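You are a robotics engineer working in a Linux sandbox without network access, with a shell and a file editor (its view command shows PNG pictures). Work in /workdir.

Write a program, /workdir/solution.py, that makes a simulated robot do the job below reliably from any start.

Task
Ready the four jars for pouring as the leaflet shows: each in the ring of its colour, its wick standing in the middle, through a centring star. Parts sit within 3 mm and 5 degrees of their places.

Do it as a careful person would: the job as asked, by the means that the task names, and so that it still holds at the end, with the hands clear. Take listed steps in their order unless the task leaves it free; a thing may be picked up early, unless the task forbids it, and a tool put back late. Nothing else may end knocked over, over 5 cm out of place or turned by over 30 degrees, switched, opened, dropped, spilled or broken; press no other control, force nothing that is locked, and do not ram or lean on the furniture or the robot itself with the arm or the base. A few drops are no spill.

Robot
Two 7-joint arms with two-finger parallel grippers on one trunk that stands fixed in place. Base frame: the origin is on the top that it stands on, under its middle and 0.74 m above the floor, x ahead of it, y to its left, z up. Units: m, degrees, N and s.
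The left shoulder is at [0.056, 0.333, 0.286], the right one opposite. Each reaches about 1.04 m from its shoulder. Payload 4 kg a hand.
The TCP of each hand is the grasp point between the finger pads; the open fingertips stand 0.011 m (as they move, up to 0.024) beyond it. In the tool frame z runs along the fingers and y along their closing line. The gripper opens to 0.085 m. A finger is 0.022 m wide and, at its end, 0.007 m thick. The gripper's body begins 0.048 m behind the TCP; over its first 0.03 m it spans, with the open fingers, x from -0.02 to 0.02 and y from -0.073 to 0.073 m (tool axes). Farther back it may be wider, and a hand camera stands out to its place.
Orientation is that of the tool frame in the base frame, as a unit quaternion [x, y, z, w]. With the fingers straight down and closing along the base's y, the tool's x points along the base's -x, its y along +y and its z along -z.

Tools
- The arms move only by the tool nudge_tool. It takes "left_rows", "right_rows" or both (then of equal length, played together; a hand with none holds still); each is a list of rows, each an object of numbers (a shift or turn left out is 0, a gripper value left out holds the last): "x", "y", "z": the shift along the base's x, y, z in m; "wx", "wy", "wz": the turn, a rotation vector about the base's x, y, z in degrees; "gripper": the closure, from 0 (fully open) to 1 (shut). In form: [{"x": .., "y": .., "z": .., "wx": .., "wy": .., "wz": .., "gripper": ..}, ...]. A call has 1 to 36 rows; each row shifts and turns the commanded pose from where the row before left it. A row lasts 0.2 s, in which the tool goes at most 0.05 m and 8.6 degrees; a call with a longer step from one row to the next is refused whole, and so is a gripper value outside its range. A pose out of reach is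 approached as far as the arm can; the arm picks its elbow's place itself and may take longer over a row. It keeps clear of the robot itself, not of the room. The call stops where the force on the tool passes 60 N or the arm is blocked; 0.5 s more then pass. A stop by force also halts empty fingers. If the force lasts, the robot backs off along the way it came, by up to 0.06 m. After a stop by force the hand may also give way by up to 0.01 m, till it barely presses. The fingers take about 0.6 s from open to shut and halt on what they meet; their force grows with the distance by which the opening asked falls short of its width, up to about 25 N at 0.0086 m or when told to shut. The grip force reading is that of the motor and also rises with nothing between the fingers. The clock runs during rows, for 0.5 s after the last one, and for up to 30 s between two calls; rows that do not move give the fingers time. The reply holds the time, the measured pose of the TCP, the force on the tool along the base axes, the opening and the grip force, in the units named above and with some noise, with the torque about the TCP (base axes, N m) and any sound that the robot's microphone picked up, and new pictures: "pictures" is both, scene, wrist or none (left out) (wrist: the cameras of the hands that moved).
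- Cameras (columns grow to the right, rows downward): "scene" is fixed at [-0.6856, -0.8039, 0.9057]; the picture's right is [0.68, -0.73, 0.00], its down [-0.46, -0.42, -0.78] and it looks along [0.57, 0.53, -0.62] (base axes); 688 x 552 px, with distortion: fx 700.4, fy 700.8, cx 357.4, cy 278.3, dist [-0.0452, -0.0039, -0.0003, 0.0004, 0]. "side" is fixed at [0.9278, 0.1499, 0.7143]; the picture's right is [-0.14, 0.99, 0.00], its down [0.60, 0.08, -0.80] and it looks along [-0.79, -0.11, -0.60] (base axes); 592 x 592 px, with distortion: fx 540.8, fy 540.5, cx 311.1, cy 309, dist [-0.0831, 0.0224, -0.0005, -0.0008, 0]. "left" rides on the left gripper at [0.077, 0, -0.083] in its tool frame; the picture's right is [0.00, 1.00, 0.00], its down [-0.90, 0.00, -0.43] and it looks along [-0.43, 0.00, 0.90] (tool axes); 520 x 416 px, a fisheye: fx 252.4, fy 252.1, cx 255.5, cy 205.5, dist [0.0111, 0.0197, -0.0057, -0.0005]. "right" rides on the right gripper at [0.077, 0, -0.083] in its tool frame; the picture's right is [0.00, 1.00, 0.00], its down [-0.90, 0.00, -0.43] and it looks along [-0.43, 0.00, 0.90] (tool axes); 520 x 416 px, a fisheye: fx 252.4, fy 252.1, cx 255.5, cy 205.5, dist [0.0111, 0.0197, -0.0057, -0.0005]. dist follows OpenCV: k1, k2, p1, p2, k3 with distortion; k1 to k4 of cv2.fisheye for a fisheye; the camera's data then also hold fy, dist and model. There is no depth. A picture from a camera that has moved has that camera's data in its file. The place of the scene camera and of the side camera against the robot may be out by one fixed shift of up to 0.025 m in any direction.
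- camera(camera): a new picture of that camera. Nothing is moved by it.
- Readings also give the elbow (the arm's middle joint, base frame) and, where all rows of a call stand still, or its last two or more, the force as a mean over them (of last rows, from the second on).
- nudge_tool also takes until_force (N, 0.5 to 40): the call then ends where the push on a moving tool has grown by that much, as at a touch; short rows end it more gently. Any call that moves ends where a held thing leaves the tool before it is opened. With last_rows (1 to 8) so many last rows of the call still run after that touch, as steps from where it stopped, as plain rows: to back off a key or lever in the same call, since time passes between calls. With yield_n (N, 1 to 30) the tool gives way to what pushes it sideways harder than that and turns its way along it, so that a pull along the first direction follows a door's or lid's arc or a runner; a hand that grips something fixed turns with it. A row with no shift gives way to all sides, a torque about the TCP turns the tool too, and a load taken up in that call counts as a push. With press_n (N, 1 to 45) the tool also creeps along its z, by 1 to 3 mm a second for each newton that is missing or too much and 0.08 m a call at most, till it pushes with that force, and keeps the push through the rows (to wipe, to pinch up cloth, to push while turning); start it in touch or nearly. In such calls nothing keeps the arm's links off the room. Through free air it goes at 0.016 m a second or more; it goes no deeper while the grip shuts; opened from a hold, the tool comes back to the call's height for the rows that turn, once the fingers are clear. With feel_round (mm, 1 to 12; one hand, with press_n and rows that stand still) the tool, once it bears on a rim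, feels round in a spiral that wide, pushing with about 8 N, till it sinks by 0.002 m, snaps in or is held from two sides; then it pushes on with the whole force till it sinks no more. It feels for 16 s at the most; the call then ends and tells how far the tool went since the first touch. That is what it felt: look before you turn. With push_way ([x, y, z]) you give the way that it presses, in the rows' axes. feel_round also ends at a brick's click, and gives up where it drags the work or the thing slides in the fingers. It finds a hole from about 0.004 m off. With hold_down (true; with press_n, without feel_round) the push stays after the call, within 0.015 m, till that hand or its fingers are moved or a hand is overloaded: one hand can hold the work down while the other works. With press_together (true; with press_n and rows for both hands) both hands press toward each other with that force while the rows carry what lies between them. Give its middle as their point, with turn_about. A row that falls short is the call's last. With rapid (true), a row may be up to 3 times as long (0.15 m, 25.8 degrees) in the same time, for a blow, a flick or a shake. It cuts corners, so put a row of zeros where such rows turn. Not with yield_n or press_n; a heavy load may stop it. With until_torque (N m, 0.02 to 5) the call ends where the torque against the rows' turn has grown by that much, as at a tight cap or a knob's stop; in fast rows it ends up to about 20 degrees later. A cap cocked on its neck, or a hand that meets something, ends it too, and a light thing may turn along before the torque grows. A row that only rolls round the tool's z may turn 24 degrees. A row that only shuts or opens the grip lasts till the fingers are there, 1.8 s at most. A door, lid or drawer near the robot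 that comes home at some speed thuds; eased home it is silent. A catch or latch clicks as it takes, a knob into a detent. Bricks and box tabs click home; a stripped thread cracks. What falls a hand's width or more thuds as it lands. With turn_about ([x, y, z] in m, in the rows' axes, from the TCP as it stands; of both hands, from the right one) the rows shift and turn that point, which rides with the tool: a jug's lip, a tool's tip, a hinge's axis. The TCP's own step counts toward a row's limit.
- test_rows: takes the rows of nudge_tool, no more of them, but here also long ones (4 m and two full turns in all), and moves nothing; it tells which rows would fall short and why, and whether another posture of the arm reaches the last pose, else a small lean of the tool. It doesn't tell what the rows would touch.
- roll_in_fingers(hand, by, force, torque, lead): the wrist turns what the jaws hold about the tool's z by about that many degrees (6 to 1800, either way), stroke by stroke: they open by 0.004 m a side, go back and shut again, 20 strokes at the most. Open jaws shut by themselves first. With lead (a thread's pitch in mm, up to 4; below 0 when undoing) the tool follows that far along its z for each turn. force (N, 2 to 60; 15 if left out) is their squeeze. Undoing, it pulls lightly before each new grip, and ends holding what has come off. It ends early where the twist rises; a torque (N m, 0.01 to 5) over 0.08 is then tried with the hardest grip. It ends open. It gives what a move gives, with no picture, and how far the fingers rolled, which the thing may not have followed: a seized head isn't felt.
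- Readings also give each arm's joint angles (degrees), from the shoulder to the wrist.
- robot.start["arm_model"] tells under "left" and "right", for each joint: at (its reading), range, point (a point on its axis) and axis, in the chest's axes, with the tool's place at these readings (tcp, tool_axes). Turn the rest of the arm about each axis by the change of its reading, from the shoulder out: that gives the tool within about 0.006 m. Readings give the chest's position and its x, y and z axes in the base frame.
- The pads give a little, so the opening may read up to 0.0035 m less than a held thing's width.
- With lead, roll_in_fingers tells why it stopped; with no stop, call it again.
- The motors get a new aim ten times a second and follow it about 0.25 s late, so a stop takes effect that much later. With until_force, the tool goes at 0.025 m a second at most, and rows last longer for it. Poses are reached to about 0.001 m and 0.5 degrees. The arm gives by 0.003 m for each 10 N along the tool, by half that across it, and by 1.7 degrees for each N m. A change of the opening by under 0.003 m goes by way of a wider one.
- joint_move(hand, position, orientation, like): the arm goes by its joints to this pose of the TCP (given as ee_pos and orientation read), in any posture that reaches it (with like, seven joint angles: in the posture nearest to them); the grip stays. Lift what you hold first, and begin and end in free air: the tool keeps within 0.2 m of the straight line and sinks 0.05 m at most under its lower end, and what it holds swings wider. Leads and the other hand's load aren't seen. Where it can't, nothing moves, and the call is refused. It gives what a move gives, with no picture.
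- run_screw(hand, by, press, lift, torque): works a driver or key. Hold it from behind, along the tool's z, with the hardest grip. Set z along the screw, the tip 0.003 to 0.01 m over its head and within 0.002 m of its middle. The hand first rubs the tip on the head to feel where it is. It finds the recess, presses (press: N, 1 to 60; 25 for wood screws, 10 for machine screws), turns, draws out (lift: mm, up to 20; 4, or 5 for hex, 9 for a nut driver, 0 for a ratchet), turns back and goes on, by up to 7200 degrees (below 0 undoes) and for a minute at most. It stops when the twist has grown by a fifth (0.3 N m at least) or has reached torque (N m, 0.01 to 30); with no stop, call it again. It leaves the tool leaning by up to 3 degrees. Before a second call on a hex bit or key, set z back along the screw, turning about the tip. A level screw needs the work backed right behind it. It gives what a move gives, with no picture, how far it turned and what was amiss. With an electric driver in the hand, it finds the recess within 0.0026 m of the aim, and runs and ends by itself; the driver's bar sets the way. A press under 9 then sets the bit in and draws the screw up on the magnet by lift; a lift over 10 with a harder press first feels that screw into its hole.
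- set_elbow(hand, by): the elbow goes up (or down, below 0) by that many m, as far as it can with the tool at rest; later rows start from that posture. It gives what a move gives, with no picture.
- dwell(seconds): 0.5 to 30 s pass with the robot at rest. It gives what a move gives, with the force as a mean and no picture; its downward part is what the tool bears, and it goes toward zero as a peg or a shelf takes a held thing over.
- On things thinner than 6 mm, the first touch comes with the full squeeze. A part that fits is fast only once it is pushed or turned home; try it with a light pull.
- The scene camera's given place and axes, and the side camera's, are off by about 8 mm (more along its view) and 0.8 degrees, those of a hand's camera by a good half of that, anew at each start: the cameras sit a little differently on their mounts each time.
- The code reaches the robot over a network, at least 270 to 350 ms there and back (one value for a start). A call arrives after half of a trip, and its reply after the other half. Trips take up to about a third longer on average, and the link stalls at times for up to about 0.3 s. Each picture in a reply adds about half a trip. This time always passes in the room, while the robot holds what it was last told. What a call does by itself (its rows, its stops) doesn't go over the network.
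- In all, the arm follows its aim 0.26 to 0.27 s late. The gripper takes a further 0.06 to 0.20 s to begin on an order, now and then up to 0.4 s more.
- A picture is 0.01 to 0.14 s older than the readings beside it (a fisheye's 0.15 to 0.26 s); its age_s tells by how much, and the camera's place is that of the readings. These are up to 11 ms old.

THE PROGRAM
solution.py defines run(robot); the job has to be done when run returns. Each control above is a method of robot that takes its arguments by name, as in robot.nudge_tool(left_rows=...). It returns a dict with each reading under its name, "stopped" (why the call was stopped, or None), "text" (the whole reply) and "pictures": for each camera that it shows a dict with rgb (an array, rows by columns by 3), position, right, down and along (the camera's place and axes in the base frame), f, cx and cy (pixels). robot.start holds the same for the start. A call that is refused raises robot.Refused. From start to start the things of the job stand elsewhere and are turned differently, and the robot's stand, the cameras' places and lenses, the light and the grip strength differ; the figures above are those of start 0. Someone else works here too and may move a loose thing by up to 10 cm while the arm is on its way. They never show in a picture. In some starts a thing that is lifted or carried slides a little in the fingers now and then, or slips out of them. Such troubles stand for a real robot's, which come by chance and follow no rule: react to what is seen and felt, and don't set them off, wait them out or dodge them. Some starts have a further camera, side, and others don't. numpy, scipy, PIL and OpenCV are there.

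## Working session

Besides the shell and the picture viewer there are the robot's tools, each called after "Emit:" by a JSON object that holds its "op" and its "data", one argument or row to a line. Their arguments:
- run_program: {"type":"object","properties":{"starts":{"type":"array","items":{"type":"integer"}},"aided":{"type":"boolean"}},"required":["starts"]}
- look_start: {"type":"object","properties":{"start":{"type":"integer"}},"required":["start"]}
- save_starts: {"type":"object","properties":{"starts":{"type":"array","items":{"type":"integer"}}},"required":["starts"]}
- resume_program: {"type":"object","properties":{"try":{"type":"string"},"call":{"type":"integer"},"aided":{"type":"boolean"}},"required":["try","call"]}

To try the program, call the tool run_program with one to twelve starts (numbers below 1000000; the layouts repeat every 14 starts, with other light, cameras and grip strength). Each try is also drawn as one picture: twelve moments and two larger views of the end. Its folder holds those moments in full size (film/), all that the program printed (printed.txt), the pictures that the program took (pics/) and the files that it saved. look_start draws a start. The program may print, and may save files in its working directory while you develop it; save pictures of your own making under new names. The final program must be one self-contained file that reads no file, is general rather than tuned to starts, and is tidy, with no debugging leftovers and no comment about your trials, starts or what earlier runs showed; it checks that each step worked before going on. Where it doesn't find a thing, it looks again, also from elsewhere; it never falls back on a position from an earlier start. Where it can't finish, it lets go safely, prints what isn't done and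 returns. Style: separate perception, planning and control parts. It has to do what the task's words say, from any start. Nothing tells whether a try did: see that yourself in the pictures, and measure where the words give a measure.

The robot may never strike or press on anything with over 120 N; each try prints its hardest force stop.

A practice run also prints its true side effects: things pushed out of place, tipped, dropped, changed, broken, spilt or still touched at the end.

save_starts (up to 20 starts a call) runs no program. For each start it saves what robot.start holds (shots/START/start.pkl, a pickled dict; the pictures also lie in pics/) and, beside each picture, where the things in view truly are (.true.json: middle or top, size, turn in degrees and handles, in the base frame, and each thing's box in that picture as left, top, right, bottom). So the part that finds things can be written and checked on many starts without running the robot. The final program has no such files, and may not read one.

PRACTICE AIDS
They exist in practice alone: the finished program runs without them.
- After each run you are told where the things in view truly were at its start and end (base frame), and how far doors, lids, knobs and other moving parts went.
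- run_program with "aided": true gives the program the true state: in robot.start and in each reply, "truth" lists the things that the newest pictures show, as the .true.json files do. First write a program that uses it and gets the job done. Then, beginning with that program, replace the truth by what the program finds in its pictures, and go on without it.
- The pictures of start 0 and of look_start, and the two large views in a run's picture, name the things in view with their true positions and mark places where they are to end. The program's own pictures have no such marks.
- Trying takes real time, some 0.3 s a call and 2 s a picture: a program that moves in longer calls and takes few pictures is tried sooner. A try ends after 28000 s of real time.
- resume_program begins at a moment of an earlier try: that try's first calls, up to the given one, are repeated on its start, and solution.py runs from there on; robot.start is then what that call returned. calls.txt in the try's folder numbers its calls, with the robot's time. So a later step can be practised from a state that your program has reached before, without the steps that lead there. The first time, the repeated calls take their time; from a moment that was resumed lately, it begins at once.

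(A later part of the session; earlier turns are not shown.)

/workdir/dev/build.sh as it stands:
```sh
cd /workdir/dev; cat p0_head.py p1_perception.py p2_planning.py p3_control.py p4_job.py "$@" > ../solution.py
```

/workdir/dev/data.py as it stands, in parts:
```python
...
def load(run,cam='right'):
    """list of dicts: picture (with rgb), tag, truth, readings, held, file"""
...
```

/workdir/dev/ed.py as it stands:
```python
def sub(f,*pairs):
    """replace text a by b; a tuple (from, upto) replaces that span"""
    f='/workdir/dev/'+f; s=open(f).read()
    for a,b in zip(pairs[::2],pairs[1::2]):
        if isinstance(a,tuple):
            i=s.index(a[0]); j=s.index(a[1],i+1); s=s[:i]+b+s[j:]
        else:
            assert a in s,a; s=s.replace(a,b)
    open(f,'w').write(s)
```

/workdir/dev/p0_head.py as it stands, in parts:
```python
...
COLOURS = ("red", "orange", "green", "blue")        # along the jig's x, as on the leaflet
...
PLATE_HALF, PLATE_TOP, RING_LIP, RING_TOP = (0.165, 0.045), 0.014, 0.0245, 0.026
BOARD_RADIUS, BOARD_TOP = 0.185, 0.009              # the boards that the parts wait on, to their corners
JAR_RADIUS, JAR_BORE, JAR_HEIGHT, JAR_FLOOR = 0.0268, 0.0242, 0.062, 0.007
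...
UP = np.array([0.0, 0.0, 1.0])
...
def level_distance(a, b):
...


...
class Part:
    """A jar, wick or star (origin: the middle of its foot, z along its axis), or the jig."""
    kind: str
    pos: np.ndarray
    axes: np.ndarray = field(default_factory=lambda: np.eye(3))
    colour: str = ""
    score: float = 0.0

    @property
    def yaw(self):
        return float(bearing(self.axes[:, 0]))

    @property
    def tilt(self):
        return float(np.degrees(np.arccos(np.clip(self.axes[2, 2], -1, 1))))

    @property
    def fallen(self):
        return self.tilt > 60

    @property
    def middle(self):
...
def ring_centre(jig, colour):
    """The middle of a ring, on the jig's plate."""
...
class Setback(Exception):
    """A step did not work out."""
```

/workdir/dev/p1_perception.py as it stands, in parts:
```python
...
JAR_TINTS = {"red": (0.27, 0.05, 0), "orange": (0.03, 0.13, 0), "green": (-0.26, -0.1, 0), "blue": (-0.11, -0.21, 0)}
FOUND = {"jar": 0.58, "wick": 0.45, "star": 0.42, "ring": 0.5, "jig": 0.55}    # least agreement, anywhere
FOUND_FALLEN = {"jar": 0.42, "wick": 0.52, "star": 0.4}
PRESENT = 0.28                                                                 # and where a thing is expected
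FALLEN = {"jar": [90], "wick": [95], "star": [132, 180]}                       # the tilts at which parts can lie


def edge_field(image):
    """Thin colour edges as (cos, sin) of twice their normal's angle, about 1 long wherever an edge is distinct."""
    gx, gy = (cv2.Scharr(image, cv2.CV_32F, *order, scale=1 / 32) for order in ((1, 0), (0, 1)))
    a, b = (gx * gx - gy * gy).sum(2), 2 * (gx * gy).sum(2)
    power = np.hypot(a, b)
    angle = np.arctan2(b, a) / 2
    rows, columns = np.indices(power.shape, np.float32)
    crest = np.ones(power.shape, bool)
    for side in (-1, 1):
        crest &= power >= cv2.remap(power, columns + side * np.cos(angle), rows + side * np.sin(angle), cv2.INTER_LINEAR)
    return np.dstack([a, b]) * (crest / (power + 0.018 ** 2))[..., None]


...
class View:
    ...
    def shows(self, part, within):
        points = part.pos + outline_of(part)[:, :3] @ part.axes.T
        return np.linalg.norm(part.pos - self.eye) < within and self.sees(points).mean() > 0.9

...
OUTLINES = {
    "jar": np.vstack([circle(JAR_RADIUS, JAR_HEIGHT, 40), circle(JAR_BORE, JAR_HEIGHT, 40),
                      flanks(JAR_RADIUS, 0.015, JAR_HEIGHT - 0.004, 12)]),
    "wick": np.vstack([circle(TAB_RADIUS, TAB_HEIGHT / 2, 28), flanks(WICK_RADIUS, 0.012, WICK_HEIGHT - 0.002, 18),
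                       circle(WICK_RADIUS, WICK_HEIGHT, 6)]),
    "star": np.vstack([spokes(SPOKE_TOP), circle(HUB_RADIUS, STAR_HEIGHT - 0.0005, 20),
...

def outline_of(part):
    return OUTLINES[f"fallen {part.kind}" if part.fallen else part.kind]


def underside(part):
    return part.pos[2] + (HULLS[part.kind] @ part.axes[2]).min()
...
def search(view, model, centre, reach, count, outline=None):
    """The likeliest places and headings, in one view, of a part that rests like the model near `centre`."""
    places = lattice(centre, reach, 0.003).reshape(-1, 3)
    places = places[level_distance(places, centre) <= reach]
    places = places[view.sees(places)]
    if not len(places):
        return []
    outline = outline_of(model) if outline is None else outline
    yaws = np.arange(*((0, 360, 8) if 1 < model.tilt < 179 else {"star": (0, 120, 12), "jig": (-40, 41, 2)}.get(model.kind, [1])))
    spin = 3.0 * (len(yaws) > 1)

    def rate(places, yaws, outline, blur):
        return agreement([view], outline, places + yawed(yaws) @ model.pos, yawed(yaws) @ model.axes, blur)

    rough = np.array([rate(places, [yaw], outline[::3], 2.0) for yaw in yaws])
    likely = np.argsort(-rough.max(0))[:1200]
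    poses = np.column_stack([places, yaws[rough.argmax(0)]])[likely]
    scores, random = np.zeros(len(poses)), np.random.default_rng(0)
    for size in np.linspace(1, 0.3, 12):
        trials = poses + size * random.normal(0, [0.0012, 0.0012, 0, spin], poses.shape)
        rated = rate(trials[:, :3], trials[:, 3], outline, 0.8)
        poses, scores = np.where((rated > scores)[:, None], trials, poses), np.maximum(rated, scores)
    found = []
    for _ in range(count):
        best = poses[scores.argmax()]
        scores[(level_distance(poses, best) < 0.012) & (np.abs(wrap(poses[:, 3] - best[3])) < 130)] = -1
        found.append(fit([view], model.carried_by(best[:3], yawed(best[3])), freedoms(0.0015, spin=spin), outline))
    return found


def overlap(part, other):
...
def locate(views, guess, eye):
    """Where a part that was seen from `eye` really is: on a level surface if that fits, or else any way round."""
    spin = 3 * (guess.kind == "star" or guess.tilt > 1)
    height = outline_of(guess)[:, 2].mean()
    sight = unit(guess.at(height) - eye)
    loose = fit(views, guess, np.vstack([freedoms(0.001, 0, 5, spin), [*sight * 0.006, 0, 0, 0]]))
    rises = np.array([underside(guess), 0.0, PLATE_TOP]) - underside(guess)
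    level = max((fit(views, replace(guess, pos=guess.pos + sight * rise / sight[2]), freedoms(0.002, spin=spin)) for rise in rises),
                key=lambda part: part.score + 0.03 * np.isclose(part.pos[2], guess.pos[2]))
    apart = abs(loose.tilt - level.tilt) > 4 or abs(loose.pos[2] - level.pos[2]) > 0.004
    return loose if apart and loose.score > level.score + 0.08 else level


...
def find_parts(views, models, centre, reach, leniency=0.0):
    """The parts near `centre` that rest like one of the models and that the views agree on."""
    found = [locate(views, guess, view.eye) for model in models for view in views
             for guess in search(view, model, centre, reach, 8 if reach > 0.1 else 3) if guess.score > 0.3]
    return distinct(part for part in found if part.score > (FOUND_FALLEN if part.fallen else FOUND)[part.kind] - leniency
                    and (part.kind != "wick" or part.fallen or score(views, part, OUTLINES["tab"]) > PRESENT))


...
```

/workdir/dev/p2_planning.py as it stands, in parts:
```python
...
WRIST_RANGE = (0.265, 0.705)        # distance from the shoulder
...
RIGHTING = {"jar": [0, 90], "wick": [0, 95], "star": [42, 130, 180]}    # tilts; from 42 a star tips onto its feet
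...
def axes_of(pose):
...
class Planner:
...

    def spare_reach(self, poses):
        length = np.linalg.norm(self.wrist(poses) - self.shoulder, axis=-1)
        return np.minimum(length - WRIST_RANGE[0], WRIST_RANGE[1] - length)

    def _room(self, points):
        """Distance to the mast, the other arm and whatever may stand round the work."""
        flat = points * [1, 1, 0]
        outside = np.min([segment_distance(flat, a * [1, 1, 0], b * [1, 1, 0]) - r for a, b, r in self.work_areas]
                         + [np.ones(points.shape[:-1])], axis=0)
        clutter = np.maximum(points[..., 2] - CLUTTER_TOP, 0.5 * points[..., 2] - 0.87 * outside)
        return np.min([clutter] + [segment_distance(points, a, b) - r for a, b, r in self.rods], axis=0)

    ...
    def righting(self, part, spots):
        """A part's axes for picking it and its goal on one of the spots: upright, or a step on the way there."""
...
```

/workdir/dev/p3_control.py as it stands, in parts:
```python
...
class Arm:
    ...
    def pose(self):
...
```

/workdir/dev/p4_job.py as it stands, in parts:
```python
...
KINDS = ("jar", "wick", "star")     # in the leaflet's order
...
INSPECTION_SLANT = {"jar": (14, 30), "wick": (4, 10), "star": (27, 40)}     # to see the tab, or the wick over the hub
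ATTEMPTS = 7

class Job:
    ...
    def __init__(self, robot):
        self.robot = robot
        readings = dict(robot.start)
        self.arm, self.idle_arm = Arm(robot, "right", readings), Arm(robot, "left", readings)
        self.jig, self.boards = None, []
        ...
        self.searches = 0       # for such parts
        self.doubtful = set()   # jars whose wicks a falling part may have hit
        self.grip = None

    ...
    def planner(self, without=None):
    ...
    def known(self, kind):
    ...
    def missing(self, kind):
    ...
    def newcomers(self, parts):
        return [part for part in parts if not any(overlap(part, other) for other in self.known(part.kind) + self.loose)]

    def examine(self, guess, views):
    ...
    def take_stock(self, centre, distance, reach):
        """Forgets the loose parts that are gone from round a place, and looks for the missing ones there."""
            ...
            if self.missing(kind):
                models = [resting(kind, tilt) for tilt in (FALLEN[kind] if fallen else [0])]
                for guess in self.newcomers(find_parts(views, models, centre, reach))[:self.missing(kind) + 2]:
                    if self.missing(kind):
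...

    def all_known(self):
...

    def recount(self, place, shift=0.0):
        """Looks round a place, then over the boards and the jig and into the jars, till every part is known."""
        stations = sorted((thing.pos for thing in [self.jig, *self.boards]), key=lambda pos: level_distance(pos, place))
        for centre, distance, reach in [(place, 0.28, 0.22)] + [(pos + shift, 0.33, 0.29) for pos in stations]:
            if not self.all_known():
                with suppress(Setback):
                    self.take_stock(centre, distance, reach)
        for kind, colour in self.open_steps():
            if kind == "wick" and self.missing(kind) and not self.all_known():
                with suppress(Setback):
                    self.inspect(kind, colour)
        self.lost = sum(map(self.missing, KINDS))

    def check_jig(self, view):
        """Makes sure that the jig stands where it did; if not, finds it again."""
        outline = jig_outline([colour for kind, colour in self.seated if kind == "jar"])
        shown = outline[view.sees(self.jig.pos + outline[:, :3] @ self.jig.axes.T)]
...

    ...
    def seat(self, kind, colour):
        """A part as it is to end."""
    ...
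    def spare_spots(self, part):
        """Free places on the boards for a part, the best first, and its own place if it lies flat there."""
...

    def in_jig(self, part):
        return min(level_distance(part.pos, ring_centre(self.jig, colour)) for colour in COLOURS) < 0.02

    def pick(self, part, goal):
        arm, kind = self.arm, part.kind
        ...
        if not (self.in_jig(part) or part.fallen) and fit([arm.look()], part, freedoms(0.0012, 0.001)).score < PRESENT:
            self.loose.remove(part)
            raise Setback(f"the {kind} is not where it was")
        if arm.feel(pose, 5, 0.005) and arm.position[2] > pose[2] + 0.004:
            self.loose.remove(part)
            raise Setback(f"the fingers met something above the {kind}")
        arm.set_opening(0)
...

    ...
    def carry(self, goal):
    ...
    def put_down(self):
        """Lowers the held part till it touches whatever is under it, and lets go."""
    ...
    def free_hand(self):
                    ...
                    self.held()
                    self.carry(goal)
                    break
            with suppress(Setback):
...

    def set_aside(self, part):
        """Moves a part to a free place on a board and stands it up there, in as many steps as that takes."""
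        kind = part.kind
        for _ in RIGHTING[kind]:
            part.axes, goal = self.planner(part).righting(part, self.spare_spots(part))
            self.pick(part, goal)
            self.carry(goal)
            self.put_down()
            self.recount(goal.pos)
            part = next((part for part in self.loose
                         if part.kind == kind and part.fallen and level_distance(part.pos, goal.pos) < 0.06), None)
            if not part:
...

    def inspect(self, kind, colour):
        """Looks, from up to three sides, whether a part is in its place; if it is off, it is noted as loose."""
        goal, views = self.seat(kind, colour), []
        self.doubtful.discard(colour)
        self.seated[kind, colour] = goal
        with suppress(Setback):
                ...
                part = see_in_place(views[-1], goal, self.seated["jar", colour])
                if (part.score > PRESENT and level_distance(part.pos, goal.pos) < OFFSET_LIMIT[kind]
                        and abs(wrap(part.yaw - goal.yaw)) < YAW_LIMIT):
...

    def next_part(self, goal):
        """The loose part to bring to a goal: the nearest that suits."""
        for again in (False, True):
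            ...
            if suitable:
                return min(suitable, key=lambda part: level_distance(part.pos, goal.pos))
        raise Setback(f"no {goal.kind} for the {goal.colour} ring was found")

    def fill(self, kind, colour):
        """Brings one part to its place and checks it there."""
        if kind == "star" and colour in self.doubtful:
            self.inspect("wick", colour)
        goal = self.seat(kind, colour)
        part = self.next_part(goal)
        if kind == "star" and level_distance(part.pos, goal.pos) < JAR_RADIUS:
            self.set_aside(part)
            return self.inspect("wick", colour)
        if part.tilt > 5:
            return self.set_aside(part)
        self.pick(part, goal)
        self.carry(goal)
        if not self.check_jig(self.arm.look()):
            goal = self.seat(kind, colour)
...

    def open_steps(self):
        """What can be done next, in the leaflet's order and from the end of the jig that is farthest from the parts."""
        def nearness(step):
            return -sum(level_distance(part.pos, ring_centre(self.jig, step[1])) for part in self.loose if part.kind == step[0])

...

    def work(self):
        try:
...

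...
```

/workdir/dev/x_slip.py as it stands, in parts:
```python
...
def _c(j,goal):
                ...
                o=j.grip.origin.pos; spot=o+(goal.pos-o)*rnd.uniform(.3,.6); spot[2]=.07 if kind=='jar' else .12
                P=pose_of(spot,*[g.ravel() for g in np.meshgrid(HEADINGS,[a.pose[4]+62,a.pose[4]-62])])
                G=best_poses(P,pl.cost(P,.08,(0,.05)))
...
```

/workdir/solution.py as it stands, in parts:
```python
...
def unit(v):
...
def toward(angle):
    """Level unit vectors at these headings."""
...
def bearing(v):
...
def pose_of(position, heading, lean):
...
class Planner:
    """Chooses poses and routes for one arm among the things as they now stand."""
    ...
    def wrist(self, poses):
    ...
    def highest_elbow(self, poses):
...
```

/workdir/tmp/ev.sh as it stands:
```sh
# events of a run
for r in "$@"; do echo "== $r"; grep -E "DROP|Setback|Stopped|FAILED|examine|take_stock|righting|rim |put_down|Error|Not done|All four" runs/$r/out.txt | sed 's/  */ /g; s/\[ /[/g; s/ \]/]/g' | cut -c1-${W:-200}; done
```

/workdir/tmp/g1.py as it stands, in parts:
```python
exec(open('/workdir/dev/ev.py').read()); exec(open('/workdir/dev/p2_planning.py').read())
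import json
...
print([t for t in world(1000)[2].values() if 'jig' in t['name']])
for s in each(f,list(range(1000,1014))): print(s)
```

```bash
cd /workdir && python3 - <<'E'
import pickle,re,collections,sys,numpy as np
sys.path.insert(0,'.')
import solution as S
L=pickle.load(open(f'runs/013_start49/log.pkl','rb'))
for i,(n,kw,r,t) in enumerate(L):
    if 276<i<306 and 'right_joint angles' in r:
        R=S.Rotation.from_quat(r['right_orientation']).as_matrix(); h=S.bearing(np.cross(S.UP,R[:,1])); l=np.degrees(np.arctan2(R[:,2]@S.toward(h),-R[2,2]))
        print(i+1,n,np.round(r['right_ee_pos'],2),round(h),round(l),np.round(r['right_joint angles']),r['right_grip_width'])
import glob
for f in sorted(glob.glob('runs/01[013]_*/log.pkl')):
    Q=np.array([r['right_joint angles'] for n,kw,r,t in pickle.load(open(f,'rb')) if 'right_joint angles' in r]); print(f[5:16],Q.min(0).round(),Q.max(0).round())
E
```

```text
278 nudge_tool [0.57 0.16 0.16] -60 -36 [  17.   72.  -54.   34. -165.  -80.   80.] 0.0853
279 set_elbow [0.57 0.16 0.16] -60 -36 [  18.   70.  -44.   35. -175.  -79.   84.] 0.0853
288 nudge_tool [0.56 0.14 0.15] -100 -40 [   4.   55.  -52.   84. -157.  -26.   33.] 0.0853
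289 set_elbow [0.56 0.14 0.16] -100 -40 [   7.   53.  -45.   84. -170.  -25.   44.] 0.0853
292 nudge_tool [0.55 0.16 0.16] 32 8 [  28.   67.  -66.   46. -118.  -84.  142.] 0.0135
293 set_elbow [0.55 0.16 0.16] 32 8 [  45.   55.   -4.   47. -174.  -70.  164.] 0.0135
295 nudge_tool [0.55 0.16 0.07] 32 8 [  40.   61.  -18.   53. -160.  -61.  156.] 0.0135
296 nudge_tool [0.55 0.16 0.07] 32 8 [  39.   61.  -19.   53. -158.  -61.  155.] 0.0135
297 nudge_tool [0.55 0.17 0.03] 32 8 [  36.   66.  -30.   54. -146.  -59.  149.] 0.0135
298 nudge_tool [0.55 0.17 0.03] 32 8 [  36.   66.  -30.   54. -146.  -59.  149.] 0.0028
300 nudge_tool [0.55 0.17 0.05] 32 8 [  35.   64.  -31.   53. -146.  -62.  149.] 0.0028
302 nudge_tool [ 0.65 -0.24  0.12] -90 8 [   5.   51.  -18.   66. -156.  -69.   64.] 0.0028
303 nudge_tool [ 0.65 -0.23  0.04] -90 8 [   5.   57.  -17.   70. -154.  -60.   61.] 0.0028
304 nudge_tool [ 0.65 -0.24  0.04] -90 8 [   5.   57.  -17.   70. -154.  -60.   61.] 0.0161
305 nudge_tool [ 0.64 -0.24  0.15] -90 8 [   4.   49.  -21.   64. -155.  -74.   64.] 0.0161
010_start0/ [  19.  -33.  -68.   50.  -24.   25. -136.] [172.  63.   0. 139.  51.  95. 135.]
010_start18 [ -25.  -38. -149.   77.  -37.   29. -141.] [176.  74.  10. 140.  50.  97. 138.]
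010_start23 [  -7.   25.  -42.   41.  -51.    3. -110.] [ 69.  64.  58. 116.  50.  99. 130.]
010_start27 [-115.  -47. -174.   58.  -50.   24. -135.] [ 91.  61. -15. 140.  48.  93. 146.]
010_start6/ [-120.  -50. -169.   68.  -53.   32. -127.] [174.  55.  36. 139.  42.  92. 139.]
010_start7/ [  -2.   19.  -38.   40.  -51.   25. -118.] [ 82.  64.  61. 122.  35.  91. 130.]
011_start30 [  22.  -38.  -70.   48.  -31.   30. -140.] [176.  63.   8. 138.  52.  94. 137.]
011_start33 [ -14.   21.  -46.   39.  -48.  -16. -117.] [ 84.  66.  58. 106.  53.  89. 134.]
011_start35 [ -10.   26.  -35.   40.  -47.  -29. -126.] [ 81.  63.  60. 124.  43.  92. 130.]
011_start36 [  -2.   25.  -41.   40.  -47.  -24. -123.] [ 84.  64.  60. 117.  50.  90. 132.]
011_start38 [ -10.   25.  -46.   43.  -45.   62. -128.] [ 62.  57.  55.  90.  58.  91. 129.]
011_start41 [-111.  -45. -155.   70.  -57.   40. -102.] [ 52.  24. -27. 136.  14.  90. 138.]
013_start18 [-128.  -57. -167.   72.  -61.   28. -142.] [176.  74.   2. 139.  49.  95. 166.]
013_start49 [ -23.   25. -110.   31. -175. -118. -126.] [ 91.  79.  65. 114.  62.  89. 176.]
```

```bash
cd /workdir && python3 - <<'E'
import pickle,re,collections,sys,numpy as np,glob
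sys.path.insert(0,'.')
import solution as S
P=S.Planner(np.array([.058,-.333,.286]),[],[],None,[])
for f in sorted(glob.glob('runs/01[013]_*/log.pkl')):
    o=[]
    for i,(n,kw,r,t) in enumerate(pickle.load(open(f,'rb'))):
        if 'right_joint angles' not in r: continue
        R=S.Rotation.from_quat(r['right_orientation']).as_matrix(); h=S.bearing(np.cross(S.UP,R[:,1])); l=np.degrees(np.arctan2(R[:,2]@S.toward(h),-R[2,2]))
        p=S.pose_of(np.array(r['right_ee_pos']),h,l); w=P.wrist(p); fa=S.unit(w-P.highest_elbow(p)); side=S.unit(np.cross(S.UP,w-P.shoulder))
        o.append((np.cross(fa,R[:,2])@side,i+1,*np.round(r['right_joint angles'][4:6]),round(l),t.get('tag')))
    print(f[5:16],[(round(float(x[0]),2),x[1],int(x[2]),int(x[3]),*x[4:]) for x in sorted(o)[:3]])
E
```

```text
010_start0/ [(0.42, 67, 12, 25, -8, 'lower'), (0.42, 68, 12, 25, -8, ''), (0.46, 66, 11, 28, -8, 'lower')]
010_start18 [(0.37, 36, 46, 33, -8, 'pick'), (0.37, 37, 46, 33, -8, 'pick'), (0.45, 50, 22, 29, -8, 'lower')]
010_start23 [(0.06, 205, 3, 3, 24, 'lower'), (0.07, 206, 3, 4, 24, ''), (0.09, 203, 3, 5, 24, 'lower')]
010_start27 [(0.39, 345, 18, 24, 8, 'lower'), (0.4, 346, 18, 24, 8, ''), (0.44, 344, 16, 27, 8, 'lower')]
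010_start6/ [(0.44, 74, 42, 36, -8, 'lower'), (0.45, 75, 42, 36, -8, ''), (0.48, 71, 39, 38, -8, 'lower')]
010_start7/ [(0.42, 16, -3, 25, 20, 'survey'), (0.53, 111, 0, 32, 16, 'lower'), (0.53, 112, 0, 32, 16, '')]
011_start30 [(0.44, 88, 26, 30, -8, 'pick'), (0.44, 87, 26, 30, -8, 'pick'), (0.44, 38, 36, 34, -12, 'pick')]
011_start33 [(-0.28, 67, 9, -16, 45, ''), (-0.27, 69, 9, -16, 45, ''), (-0.27, 68, 9, -16, 45, '')]
011_start35 [(-0.47, 121, 14, -29, 45, ''), (-0.47, 123, 14, -29, 45, ''), (-0.47, 122, 14, -29, 45, '')]
011_start36 [(-0.39, 61, 0, -24, 45, ''), (-0.39, 62, 0, -23, 45, ''), (-0.39, 63, 0, -23, 45, '')]
011_start38 [(0.64, 19, 58, 62, -24, 'survey'), (0.89, 25, 38, 75, -20, 'survey'), (0.91, 16, -19, 75, -20, 'survey')]
011_start41 [(0.64, 29, 14, 40, -12, 'survey'), (0.65, 34, -18, 45, -16, 'pick'), (0.66, 9, -45, 71, 0, 'survey')]
013_start18 [(0.36, 301, -61, 61, -40, 'examine'), (0.37, 37, 47, 34, -8, 'pick'), (0.37, 38, 47, 34, -8, 'pick')]
013_start49 [(-0.18, 77, -44, 0, 62, ''), (-0.18, 79, -80, -47, 62, ''), (-0.18, 78, -80, -47, 62, '')]
```

```bash
cd /workdir && cat > tmp/seen.py <<'E'
import sys,glob,re,collections
O=collections.defaultdict(list)
for f in sorted(sum([glob.glob(f'/workdir/runs/{a}_*/out.txt') for a in sys.argv[1:]],[])):
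    cur=[]
    for l in open(f):
        if l.startswith('    seen'): cur.append(l.split()[-1])
        elif ' inspect ' in l:
            k=re.search('jar|wick|star',l)[0]; O[k+('F' if 'FAILED' in l else '')].append('/'.join(cur)); cur=[]
for k,v in O.items(): print(k,len(v),' '.join(sorted(v)[:24]))
E
python3 tmp/seen.py 010; python3 tmp/seen.py 013; grep -c . runs/010_start7/out.txt; sed -n 2,16p runs/010_start7/out.txt | cut -c1-100; sed -n 2,15p runs/013_start49/out.txt | grep jar
```

```text
jar 22 0.68 0.68 0.68 0.69 0.7 0.71 0.72 0.72 0.72 0.72 0.73 0.73 0.73 0.75 0.75 0.75 0.75 0.76 0.77 0.77 0.77 0.78
wick 23 0.52 0.56 0.56 0.58/0.63 0.59 0.59 0.61 0.61 0.61 0.62 0.62 0.62/0.66/0.65 0.63 0.63 0.63 0.63 0.65 0.67 0.67 0.68 0.68 0.7 0.7
star 44 0.07/0.44 0.09/0.48 0.1/0.47 0.11/0.52 0.13/0.45 0.16/0.51 0.21/0.46 0.23/0.43 0.26/0.42 0.26/0.47 0.27/0.47 0.27/0.48 0.29 0.3 0.3 0.31 0.32 0.35 0.35 0.36 0.37 0.38 0.39 0.4
starF 1 -0.04/0.27/0.45
jar 8 0.61 0.65 0.65 0.65 0.68 0.7 0.75 0.77
wick 5 0.55 0.55 0.61 0.62 0.64
wickF 2 0.07/0.09/0.0 0.11/0.19/0.04
star 6 0.36 0.39 0.4 0.41 0.49 0.49
111
29 52.6 survey [ 72.577   1.876 -85.817 -20.227 -19.321  88.643] <jig  [0.5003 0.0154 0.    ] t0 s0.
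   <star  [0.2092 0.2886 0.009 ] t0 s0.66 err[-0.3 -0.5  0. ] tt0 y-0.4> 
   <star  [0.111  0.2012 0.009 ] t0 s0.63 err[-0.1  0.3 -0. ] tt0 y-0.3> 
   <star  [0.2065 0.1931 0.009 ] t0 s0.61 err[-0.3  0.5  0. ] tt0 y0.1> 
   <star  [0.3047 0.2806 0.009 ] t0 s0.58 err[-1.2 -0.8  0. ] tt0 y-0.4> 
   <wick  [0.2528 0.141  0.009 ] t0 s0.75 err[-1.2 -0.   0. ] tt0> 
   <wick  [0.2038 0.0973 0.009 ] t0 s0.72 err[-1.2  0.3  0. ] tt0> 
   <wick  [0.3019 0.1848 0.009 ] t0 s0.68 err[-1.1 -0.2  0. ] tt0> 
   <wick  [0.351  0.2283 0.009 ] t0 s0.60 err[-1.  -0.7  0. ] tt0> 
   <jar red [ 0.6461 -0.2465  0.009 ] t0 s0.83 err[0.1 0.5 0. ] tt0> 
   <jar blue [ 0.7279 -0.159   0.009 ] t0 s0.82 err[-0.1  0.   0. ] tt0> 
   <jar green [ 0.726  -0.3215  0.009 ] t0 s0.81 err[0.  0.5 0. ] tt0> 
35 69.0 take_stock [ 0.713 -0.271  0.193] 
   <star  [0.2092 0.2886 0.009 ] t0 s0.66 err[-0.3 -0.5  0. ] tt0 y-0.4> 
   <star  [0.111  0.2012 0.009 ] t0 s0.63 err[-0.1  0.3 -0. ] tt0 y-0.3> 
   <jar red [ 0.6465 -0.247   0.009 ] t0 s0.82 err[ 0.5 -0.   0. ] tt0> 
   <jar blue [ 0.7279 -0.1597  0.009 ] t0 s0.75 err[-0.1 -0.7  0. ] tt0> 
   <jar green [ 0.7262 -0.3218  0.009 ] t0 s0.74 err[0.2 0.2 0. ] tt0> 
42 89.8 examine <jar  [ 0.8076 -0.2345  0.009 ] t0 s0.79 err[-0.4 -0.5  0. ] tt0> -> <jar orange [ 0.8076 -0.2341  0.009 ] t0 s0.69 err[-0.4 -0.1  0. ] tt0> 
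```

```bash
cd /workdir/dev && python3 - <<'E'
from ed import sub
sub('p1_perception.py',
('FOUND = {','def edge_field'),
'''FALLEN = {"jar": [90], "wick": [95], "star": [132, 180]}                       # the tilts at which parts can lie
FOUND = {"jar": 0.58, "wick": 0.45, "star": 0.42, "ring": 0.5, "jig": 0.55,    # least agreement, anywhere
         "fallen jar": 0.45, "fallen wick": 0.58, "fallen star": 0.42}
IN_PLACE = {"jar": 0.45, "wick": 0.38, "star": 0.28}                           # on the jig
PRESENT = 0.28                                                                 # and where a thing was seen before


''',
'''def outline_of(part):
    return OUTLINES[f"fallen {part.kind}" if part.fallen else part.kind]


''','',
'outline_of(part)','OUTLINES[part.aspect]','outline_of(model)','OUTLINES[model.aspect]','outline_of(guess)','OUTLINES[guess.aspect]',
'(FOUND_FALLEN if part.fallen else FOUND)[part.kind] - leniency','FOUND[part.aspect] - leniency',
'(part.kind != "wick" or part.fallen or score','(part.aspect != "wick" or score',
'np.array([underside(guess), 0.0, PLATE_TOP]) - underside(guess)','np.array([0.0, BOARD_TOP, PLATE_TOP, PLATE_TOP + JAR_FLOOR, underside(guess)]) - underside(guess)',
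'for rise in rises),','for rise in set(rises.round(6))),')
sub('p0_head.py','''    @property
    def middle''','''    @property
    def aspect(self):
        return f"fallen {self.kind}" if self.fallen else self.kind

    @property
    def middle''')
sub('p2_planning.py',
('    def spare_reach','    def _room'),
'''    def spare_reach(self, poses):
        """How far the arm is from its limits: too near, too far, or with the wrist straight or bent too much."""
        wrist, along = self.wrist(poses), axes_of(poses)[..., 2]
        length = np.linalg.norm(wrist - self.shoulder, axis=-1)
        forearm = unit(wrist - self.highest_elbow(poses))
        downward = (np.cross(forearm, along) * unit(np.cross(UP, wrist - self.shoulder))).sum(-1)
        bend = np.minimum(downward - 0.1, (forearm * along).sum(-1) + 0.36)
        return np.min([length - WRIST_RANGE[0], WRIST_RANGE[1] - length, 0.14 * bend], axis=0)

''')
sub('p4_job.py',
'''        self.doubtful = set()''','''        self.failures = []      # fallen parts that could not be taken
        self.doubtful = set()''',
'''        return [part for part in parts if not any(overlap(part, other) for other in self.known(part.kind) + self.loose)]
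''','''        """The parts that are not known yet, without those that the fingers have failed on twice."""
        return [part for part in parts if not any(overlap(part, other) for other in self.known(part.kind) + self.loose)
                and sum(part.fallen and level_distance(part.middle, other.middle) < 0.006 for other in self.failures) < 2]
''',
'find_parts(views, models, centre, reach))[:self.missing(kind) + 2]','find_parts(views, models, centre, reach, 0.06))[:self.missing(kind) + 2]',
('    def recount','    def check_jig'),
'''    def recount(self, place, shift=0.0):
        """Looks round a place, then at the open seats and over the boards and the jig, till every part is known."""
        if not self.all_known():
            with suppress(Setback):
                self.take_stock(place, 0.28, 0.22)
        for kind, colour in sorted(self.open_steps(), key=lambda step: level_distance(self.seat(*step).pos, place)):
            if kind != "jar" and self.missing(kind) and not self.all_known():
                with suppress(Setback):
                    self.inspect(kind, colour)
        for station in sorted([self.jig, *self.boards], key=lambda thing: level_distance(thing.pos, place)):
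            if not self.all_known():
                with suppress(Setback):
                    self.take_stock(station.pos + shift, 0.33, 0.29)
        self.lost = sum(map(self.missing, KINDS))

''',
'if (part.score > PRESENT and level_distance','if (part.score > IN_PLACE[kind] and level_distance',
'''        """The loose part to bring to a goal: the nearest that suits."""''','''        """The loose part to bring to a goal: the nearest that suits, and a standing one rather than a fallen one."""''',
'key=lambda part: level_distance(part.pos, goal.pos))\n        raise','key=lambda part: (part.fallen and not self.in_jig(part), level_distance(part.pos, goal.pos)))\n        raise',
('        if kind == "star" and level_distance(part.pos, goal.pos) < JAR_RADIUS','        self.carry(goal)\n        if not self.check_jig'),
'''        try:
            if kind == "star" and self.in_jig(part):
                self.doubtful = set(COLOURS)
                return self.set_aside(part)
            if part.tilt > 5:
                return self.set_aside(part)
            self.pick(part, goal)
        except Setback:
            self.failures += [part] * part.fallen
            self.loose = [other for other in self.loose if other is not part]
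            raise
''',
('        kind = part.kind\n        for _ in RIGHTING','    def inspect'),
'''        part.axes, goal = self.planner(part).righting(part, self.spare_spots(part))
        self.pick(part, goal)
        self.carry(goal)
        self.put_down()
        self.recount(goal.pos)

''',
'"""Moves a part to a free place on a board and stands it up there, in as many steps as that takes."""','"""Moves a part to a free place and stands it up there, or turns it a step nearer to that."""',
'''            self.loose.remove(part)
            raise Setback(f"the {kind} is not where''','''            raise Setback(f"the {kind} is not where''',
'''            self.loose.remove(part)
            raise Setback(f"the fingers met''','''            raise Setback(f"the fingers met''',
'        self.doubtful.discard(colour)\n','        if kind == "wick":\n            self.doubtful.discard(colour)\n',
'ATTEMPTS = 7','ATTEMPTS = 9')
sub('x_slip.py','[a.pose[4]+62,a.pose[4]-62]','[a.pose[4]+s for s in (62,-62)]')
E
sh build.sh log.py x_slip.py; cd ..; python3 -c "import solution"; sed -i 's/\[:5\]$/[:4]+[a]/; s/^print(\[t for.*//; s/n<6/n<4/; s/range(1000,1014)/range(1000,1008)/' tmp/g1.py; timeout 560 python3 tmp/g1.py
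```

```text
6: jar90 +rrr wick95 -+r+ star132 ++r+ star180 ++++ 44s
7: jar90 ++++ wick95 rrr- star132 r+r+ star180 ++++ 80s
8: jar90 ++rr wick95 rr-+ star132 rrr+ star180 ++++ 130s
9: jar90 rrr+ wick95 rrr+ star132 -rrr star180 ++++ 146s
10: jar90 ++r+ wick95 r+r- star132 r-rr star180 ++++ 118s
11: jar90 +r++ wick95 r++- star132 +++r star180 ++++ 40s
12: jar90 rrr+ wick95 +r++ star132 rrrr star180 ++++ 96s
13: jar90 -++r wick95 r+-r star132 r++r star180 ++++ 62s
```

```bash
cd /workdir/dev && python3 - <<'E'
from ed import sub
sub('p4_job.py',
('    def in_jig','    def pick'),
'''    def in_jig(self, part, within=0.02):
        return min(level_distance(part.middle, ring_centre(self.jig, colour)) for colour in COLOURS) < within

''',
'"""The loose part to bring to a goal: the nearest that suits, and a standing one rather than a fallen one."""','"""The loose part to bring to a goal: one that is in the way on the jig, else the nearest, standing if possible."""',
'(part.fallen and not self.in_jig(part), level_distance','(not self.in_jig(part, 0.06), part.fallen, level_distance',
'''        if kind == "star" and colour in self.doubtful:
            self.inspect("wick", colour)
        goal = self.seat(kind, colour)
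        part = self.next_part(goal)
        try:
            if kind == "star" and self.in_jig(part):
                self.doubtful = set(COLOURS)
                return self.set_aside(part)
            if part.tilt > 5:
''','''        goal = self.seat(kind, colour)
        part = self.next_part(goal)
        misplaced = kind == "star" and self.in_jig(part, 0.045)
        if misplaced:
            self.doubtful = set(COLOURS)
        elif kind == "star" and colour in self.doubtful:
            self.inspect("wick", colour)
        try:
            if misplaced or part.tilt > 5:
''',
('        def nearness(step)','    def work'),
'''        def urgency(step):
            parts = [part for part in self.loose if part.kind == step[0]]
            return (any(part.colour == step[1] and self.in_jig(part, 0.07) for part in parts),
                    sum(level_distance(part.pos, ring_centre(self.jig, step[1])) for part in parts))

        return [step for kind in KINDS for step in sorted(product([kind], COLOURS), key=urgency, reverse=True)
                if step not in self.seated and all((below, step[1]) in self.seated for below in KINDS[:KINDS.index(kind)])]

''')
E
sh build.sh log.py x_slip.py; cd ..; python3 -c "import solution"; sed -n '/    def pick(self/,/    def line_up/p' dev/p4_job.py
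```

```text
    def pick(self, part, goal):
        arm, kind = self.arm, part.kind
        hover = self.travel([over(pose) for pose in self.planner(part).picks(part, goal)], pick_opening(part))
        if not self.in_jig(part):
            view = arm.look()
            seen = fit([view], part, freedoms(0.0015, spin=2))
            gone = [other for other in self.loose if has_gone([view], other)]
            if seen.score < PRESENT or level_distance(seen.pos, part.pos) > 0.003:
                gone.append(part)
            if gone:
                self.loose = [other for other in self.loose if other not in gone]
                raise Setback(f"a {gone[0].kind} is not where it was")
            part.pos = (part.pos + seen.pos) / 2
        pose = grip_pose(part, *hover[3:])
        arm.follow(raised(pose, 0.02 if kind == "star" else 0.045), stride=0.025)
        arm.settle(np.zeros(3), pose[:3], 0.001)
        if not (self.in_jig(part) or part.fallen) and fit([arm.look()], part, freedoms(0.0012, 0.001)).score < PRESENT:
            raise Setback(f"the {kind} is not where it was")
        if arm.feel(pose, 5, 0.005) and arm.position[2] > pose[2] + 0.004:
            raise Setback(f"the fingers met something above the {kind}")
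        arm.set_opening(0)
        self.loose.remove(part)
        if not -min(0.004, 0.7 * grip_width(part)) < arm.opening - grip_width(part) < (0.012 if part.fallen else 0.004):
            raise Setback(f"the fingers did not take the {kind}")
        self.grip = Grip(arm.look(), part)
        arm.rise(0.025 + ENTRY[kind] * self.in_jig(part))
        self.held()

    def line_up(self, goal, height):
```

Emit:
{"op": "run_program", "data": {
  "starts": [44,47,50,55],
  "aided": true
}}

```text
start 44: the program ran to its end; ended at 3943 s after 1271 calls; force stops 0; side effects: none; picture: runs/014_start44/film.png
truly, at the start (base frame, m): pouring jig middle [0.04, -0.131, 0.014], turned 41.0 degrees; class jar middle [-0.191, -0.33, 0.04], turned 31.0 degrees; tabbed wick middle [0.324, 0.007, 0.057], turned 37.0 degrees; centring star middle [0.376, 0.055, 0.022], turned 37.0 degrees; class jar middle [-0.223, -0.49, 0.04], turned 31.0 degrees; tabbed wick middle [0.284, 0.06, 0.057], turned 37.0 degrees; centring star middle [0.39, 0.148, 0.022], turned 62.0 degrees; class jar middle [-0.285, -0.388, 0.04], turned 31.0 degrees; tabbed wick middle [0.244, 0.113, 0.057], turned 37.0 degrees; centring star middle [0.293, 0.155, 0.022], turned 87.0 degrees; class jar middle [-0.129, -0.433, 0.04], turned 31.0 degrees; tabbed wick middle [0.204, 0.165, 0.057], turned 37.0 degrees; centring star middle [0.31, 0.247, 0.022], turned 112.0 degrees; wick board middle [0.316, 0.126, 0.005], turned 37.0 degrees
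truly, at the end (base frame, m): pouring jig middle [0.04, -0.131, 0.014], turned 41.0 degrees; class jar middle [-0.052, -0.212, 0.045], turned -7.0 degrees; tabbed wick middle [-0.053, -0.212, 0.069], turned 119.0 degrees; centring star middle [0.196, -0.054, 0.02], turned -166.0 degrees; class jar middle [0.01, -0.158, 0.045], turned -57.0 degrees; tabbed wick middle [0.045, -0.238, 0.013], turned 24.0 degrees; centring star middle [0.008, -0.164, 0.081], turned 161.0 degrees; class jar middle [-0.099, -0.043, 0.027], turned -26.0 degrees; tabbed wick middle [0.01, -0.158, 0.069], turned 168.0 degrees; centring star middle [-0.054, -0.219, 0.081], turned 163.0 degrees; class jar middle [0.131, -0.05, 0.045], turned -138.0 degrees; tabbed wick middle [0.132, -0.049, 0.069], turned 48.0 degrees; centring star middle [0.129, -0.056, 0.081], turned 162.0 degrees; wicking leaflet middle [-0.225, 0.097, 0.133], turned 58.0 degrees
Not done: the jar of the green ring, the wick of the green ring, the star of the green ring
real 6493 cpu 2132

start 47: the program ran to its end; ended at 3204 s after 1066 calls; force stops 0; side effects: ready jar broken; picture: runs/014_start47/film.png
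truly, at the start (base frame, m): pouring jig middle [0.496, -0.004, 0.014], turned 130.0 degrees; class jar middle [0.69, -0.256, 0.04], turned 125.0 degrees; tabbed wick middle [0.366, 0.239, 0.057], turned 139.0 degrees; centring star middle [0.309, 0.281, 0.022], turned 139.0 degrees; class jar middle [0.851, -0.277, 0.04], turned 125.0 degrees; tabbed wick middle [0.322, 0.19, 0.057], turned 139.0 degrees; centring star middle [0.215, 0.276, 0.022], turned 164.0 degrees; class jar middle [0.753, -0.346, 0.04], turned 125.0 degrees; tabbed wick middle [0.279, 0.14, 0.057], turned 139.0 degrees; centring star middle [0.227, 0.18, 0.022], turned -171.0 degrees; class jar middle [0.788, -0.187, 0.04], turned 125.0 degrees; tabbed wick middle [0.235, 0.09, 0.057], turned 139.0 degrees; centring star middle [0.134, 0.177, 0.022], turned -146.0 degrees; wick board middle [0.252, 0.208, 0.005], turned 139.0 degrees; wicking leaflet middle [0.269, -0.225, 0.133], turned 136.0 degrees
truly, at the end (base frame, m): pouring jig middle [0.496, -0.004, 0.014], turned 130.0 degrees; class jar middle [0.574, -0.097, 0.045], turned 135.0 degrees; tabbed wick middle [0.523, -0.034, 0.069], turned 109.0 degrees; centring star middle [0.517, -0.038, 0.081], turned 130.0 degrees; class jar middle [0.523, -0.034, 0.045], turned -165.0 degrees; tabbed wick middle [0.33, 0.186, 0.015], turned 62.0 degrees; centring star middle [0.468, 0.035, 0.081], turned 10.0 degrees; class jar middle [0.469, 0.029, 0.045], turned 164.0 degrees; tabbed wick middle [0.468, 0.03, 0.069], turned 59.0 degrees; centring star middle [0.58, -0.1, 0.081], turned -111.0 degrees; class jar middle [-19.396, 4.609, -60.721], turned 58.0 degrees; tabbed wick middle [0.574, -0.097, 0.069], turned 91.0 degrees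; centring star middle [0.134, 0.177, 0.022], turned -146.0 degrees; wicking leaflet middle [0.269, -0.225, 0.133], turned 136.0 degrees; wick board middle [0.252, 0.208, 0.005], turned 139.0 degrees
Not done: the jar of the blue ring, the wick of the blue ring, the star of the blue ring
real 5366 cpu 1614

start 50: the program ran to its end; ended at 2114 s after 976 calls; force stops 0; side effects: none; picture: runs/014_start50/film.png
truly, at the start (base frame, m): pouring jig middle [0.5, -0.01, 0.014], turned 117.0 degrees; class jar middle [0.678, -0.243, 0.04], turned 134.0 degrees; tabbed wick middle [0.371, 0.238, 0.057], turned 130.0 degrees; centring star middle [0.32, 0.287, 0.022], turned 130.0 degrees; class jar middle [0.84, -0.238, 0.04], turned 134.0 degrees; tabbed wick middle [0.32, 0.195, 0.057], turned 130.0 degrees; centring star middle [0.227, 0.296, 0.022], turned 155.0 degrees; class jar middle [0.755, -0.322, 0.04], turned 134.0 degrees; tabbed wick middle [0.27, 0.153, 0.057], turned 130.0 degrees; centring star middle [0.225, 0.199, 0.022], turned -180.0 degrees; class jar middle [0.764, -0.159, 0.04], turned 134.0 degrees; tabbed wick middle [0.219, 0.11, 0.057], turned 130.0 degrees; centring star middle [0.132, 0.211, 0.022], turned -155.0 degrees; wicking leaflet middle [0.247, -0.183, 0.133], turned 129.0 degrees; wick board middle [0.253, 0.223, 0.005], turned 130.0 degrees
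truly, at the end (base frame, m): pouring jig middle [0.5, -0.01, 0.014], turned 117.0 degrees; class jar middle [0.556, -0.119, 0.045], turned 155.0 degrees; tabbed wick middle [0.518, -0.046, 0.069], turned 100.0 degrees; centring star middle [0.551, -0.123, 0.081], turned 116.0 degrees; class jar middle [0.519, -0.046, 0.045], turned -158.0 degrees; tabbed wick middle [0.556, -0.119, 0.069], turned 91.0 degrees; centring star middle [0.513, -0.049, 0.081], turned 118.0 degrees; class jar middle [0.481, 0.026, 0.045], turned -166.0 degrees; tabbed wick middle [0.444, 0.099, 0.069], turned -171.0 degrees; centring star middle [0.407, 0.037, 0.012], turned 22.0 degrees; class jar middle [0.444, 0.099, 0.045], turned 172.0 degrees; tabbed wick middle [0.396, 0.077, 0.013], turned 23.0 degrees; centring star middle [0.448, 0.095, 0.081], turned -123.0 degrees; wicking leaflet middle [0.249, -0.181, 0.133], turned 129.0 degrees
Not done: the wick of the green ring, the star of the green ring
real 3486 cpu 682

start 55: the program ran to its end; ended at 3041 s after 1240 calls; force stops 0; side effects: none; picture: runs/014_start55/film.png
truly, at the start (base frame, m): pouring jig middle [0.055, -0.136, 0.014], turned 43.0 degrees; class jar middle [-0.207, -0.311, 0.04], turned 49.0 degrees; tabbed wick middle [0.323, -0.008, 0.057], turned 48.0 degrees; centring star middle [0.365, 0.049, 0.022], turned 48.0 degrees; class jar middle [-0.188, -0.472, 0.04], turned 49.0 degrees; tabbed wick middle [0.274, 0.036, 0.057], turned 48.0 degrees; centring star middle [0.361, 0.143, 0.022], turned 73.0 degrees; class jar middle [-0.279, -0.394, 0.04], turned 49.0 degrees; tabbed wick middle [0.225, 0.08, 0.057], turned 48.0 degrees; centring star middle [0.265,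 0.131, 0.022], turned 98.0 degrees; class jar middle [-0.116, -0.389, 0.04], turned 49.0 degrees; tabbed wick middle [0.176, 0.124, 0.057], turned 48.0 degrees; centring star middle [0.263, 0.225, 0.022], turned 123.0 degrees; wick board middle [0.293, 0.107, 0.005], turned 48.0 degrees
truly, at the end (base frame, m): pouring jig middle [0.054, -0.135, 0.014], turned 43.0 degrees; class jar middle [-0.036, -0.219, 0.045], turned 32.0 degrees; tabbed wick middle [0.323, -0.008, 0.057], turned 48.0 degrees; centring star middle [0.14, -0.048, 0.081], turned 44.0 degrees; class jar middle [-0.188, -0.471, 0.04], turned 75.0 degrees; tabbed wick middle [-0.035, -0.22, 0.069], turned 119.0 degrees; centring star middle [0.361, 0.143, 0.022], turned 73.0 degrees; class jar middle [-0.012, -0.284, 0.04], turned 21.0 degrees; tabbed wick middle [0.076, -0.111, 0.029], turned -49.0 degrees; centring star middle [-0.029, -0.219, 0.081], turned -77.0 degrees; class jar middle [0.144, -0.052, 0.045], turned -77.0 degrees; tabbed wick middle [0.144, -0.052, 0.069], turned 36.0 degrees; centring star middle [0.263, 0.225, 0.022], turned 123.0 degrees; wicking leaflet middle [-0.242, 0.081, 0.133], turned 45.0 degrees
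Not done: the jar of the orange ring, the jar of the green ring, the wick of the orange ring, the wick of the green ring, the star of the orange ring,
real 6135 cpu 1514
```

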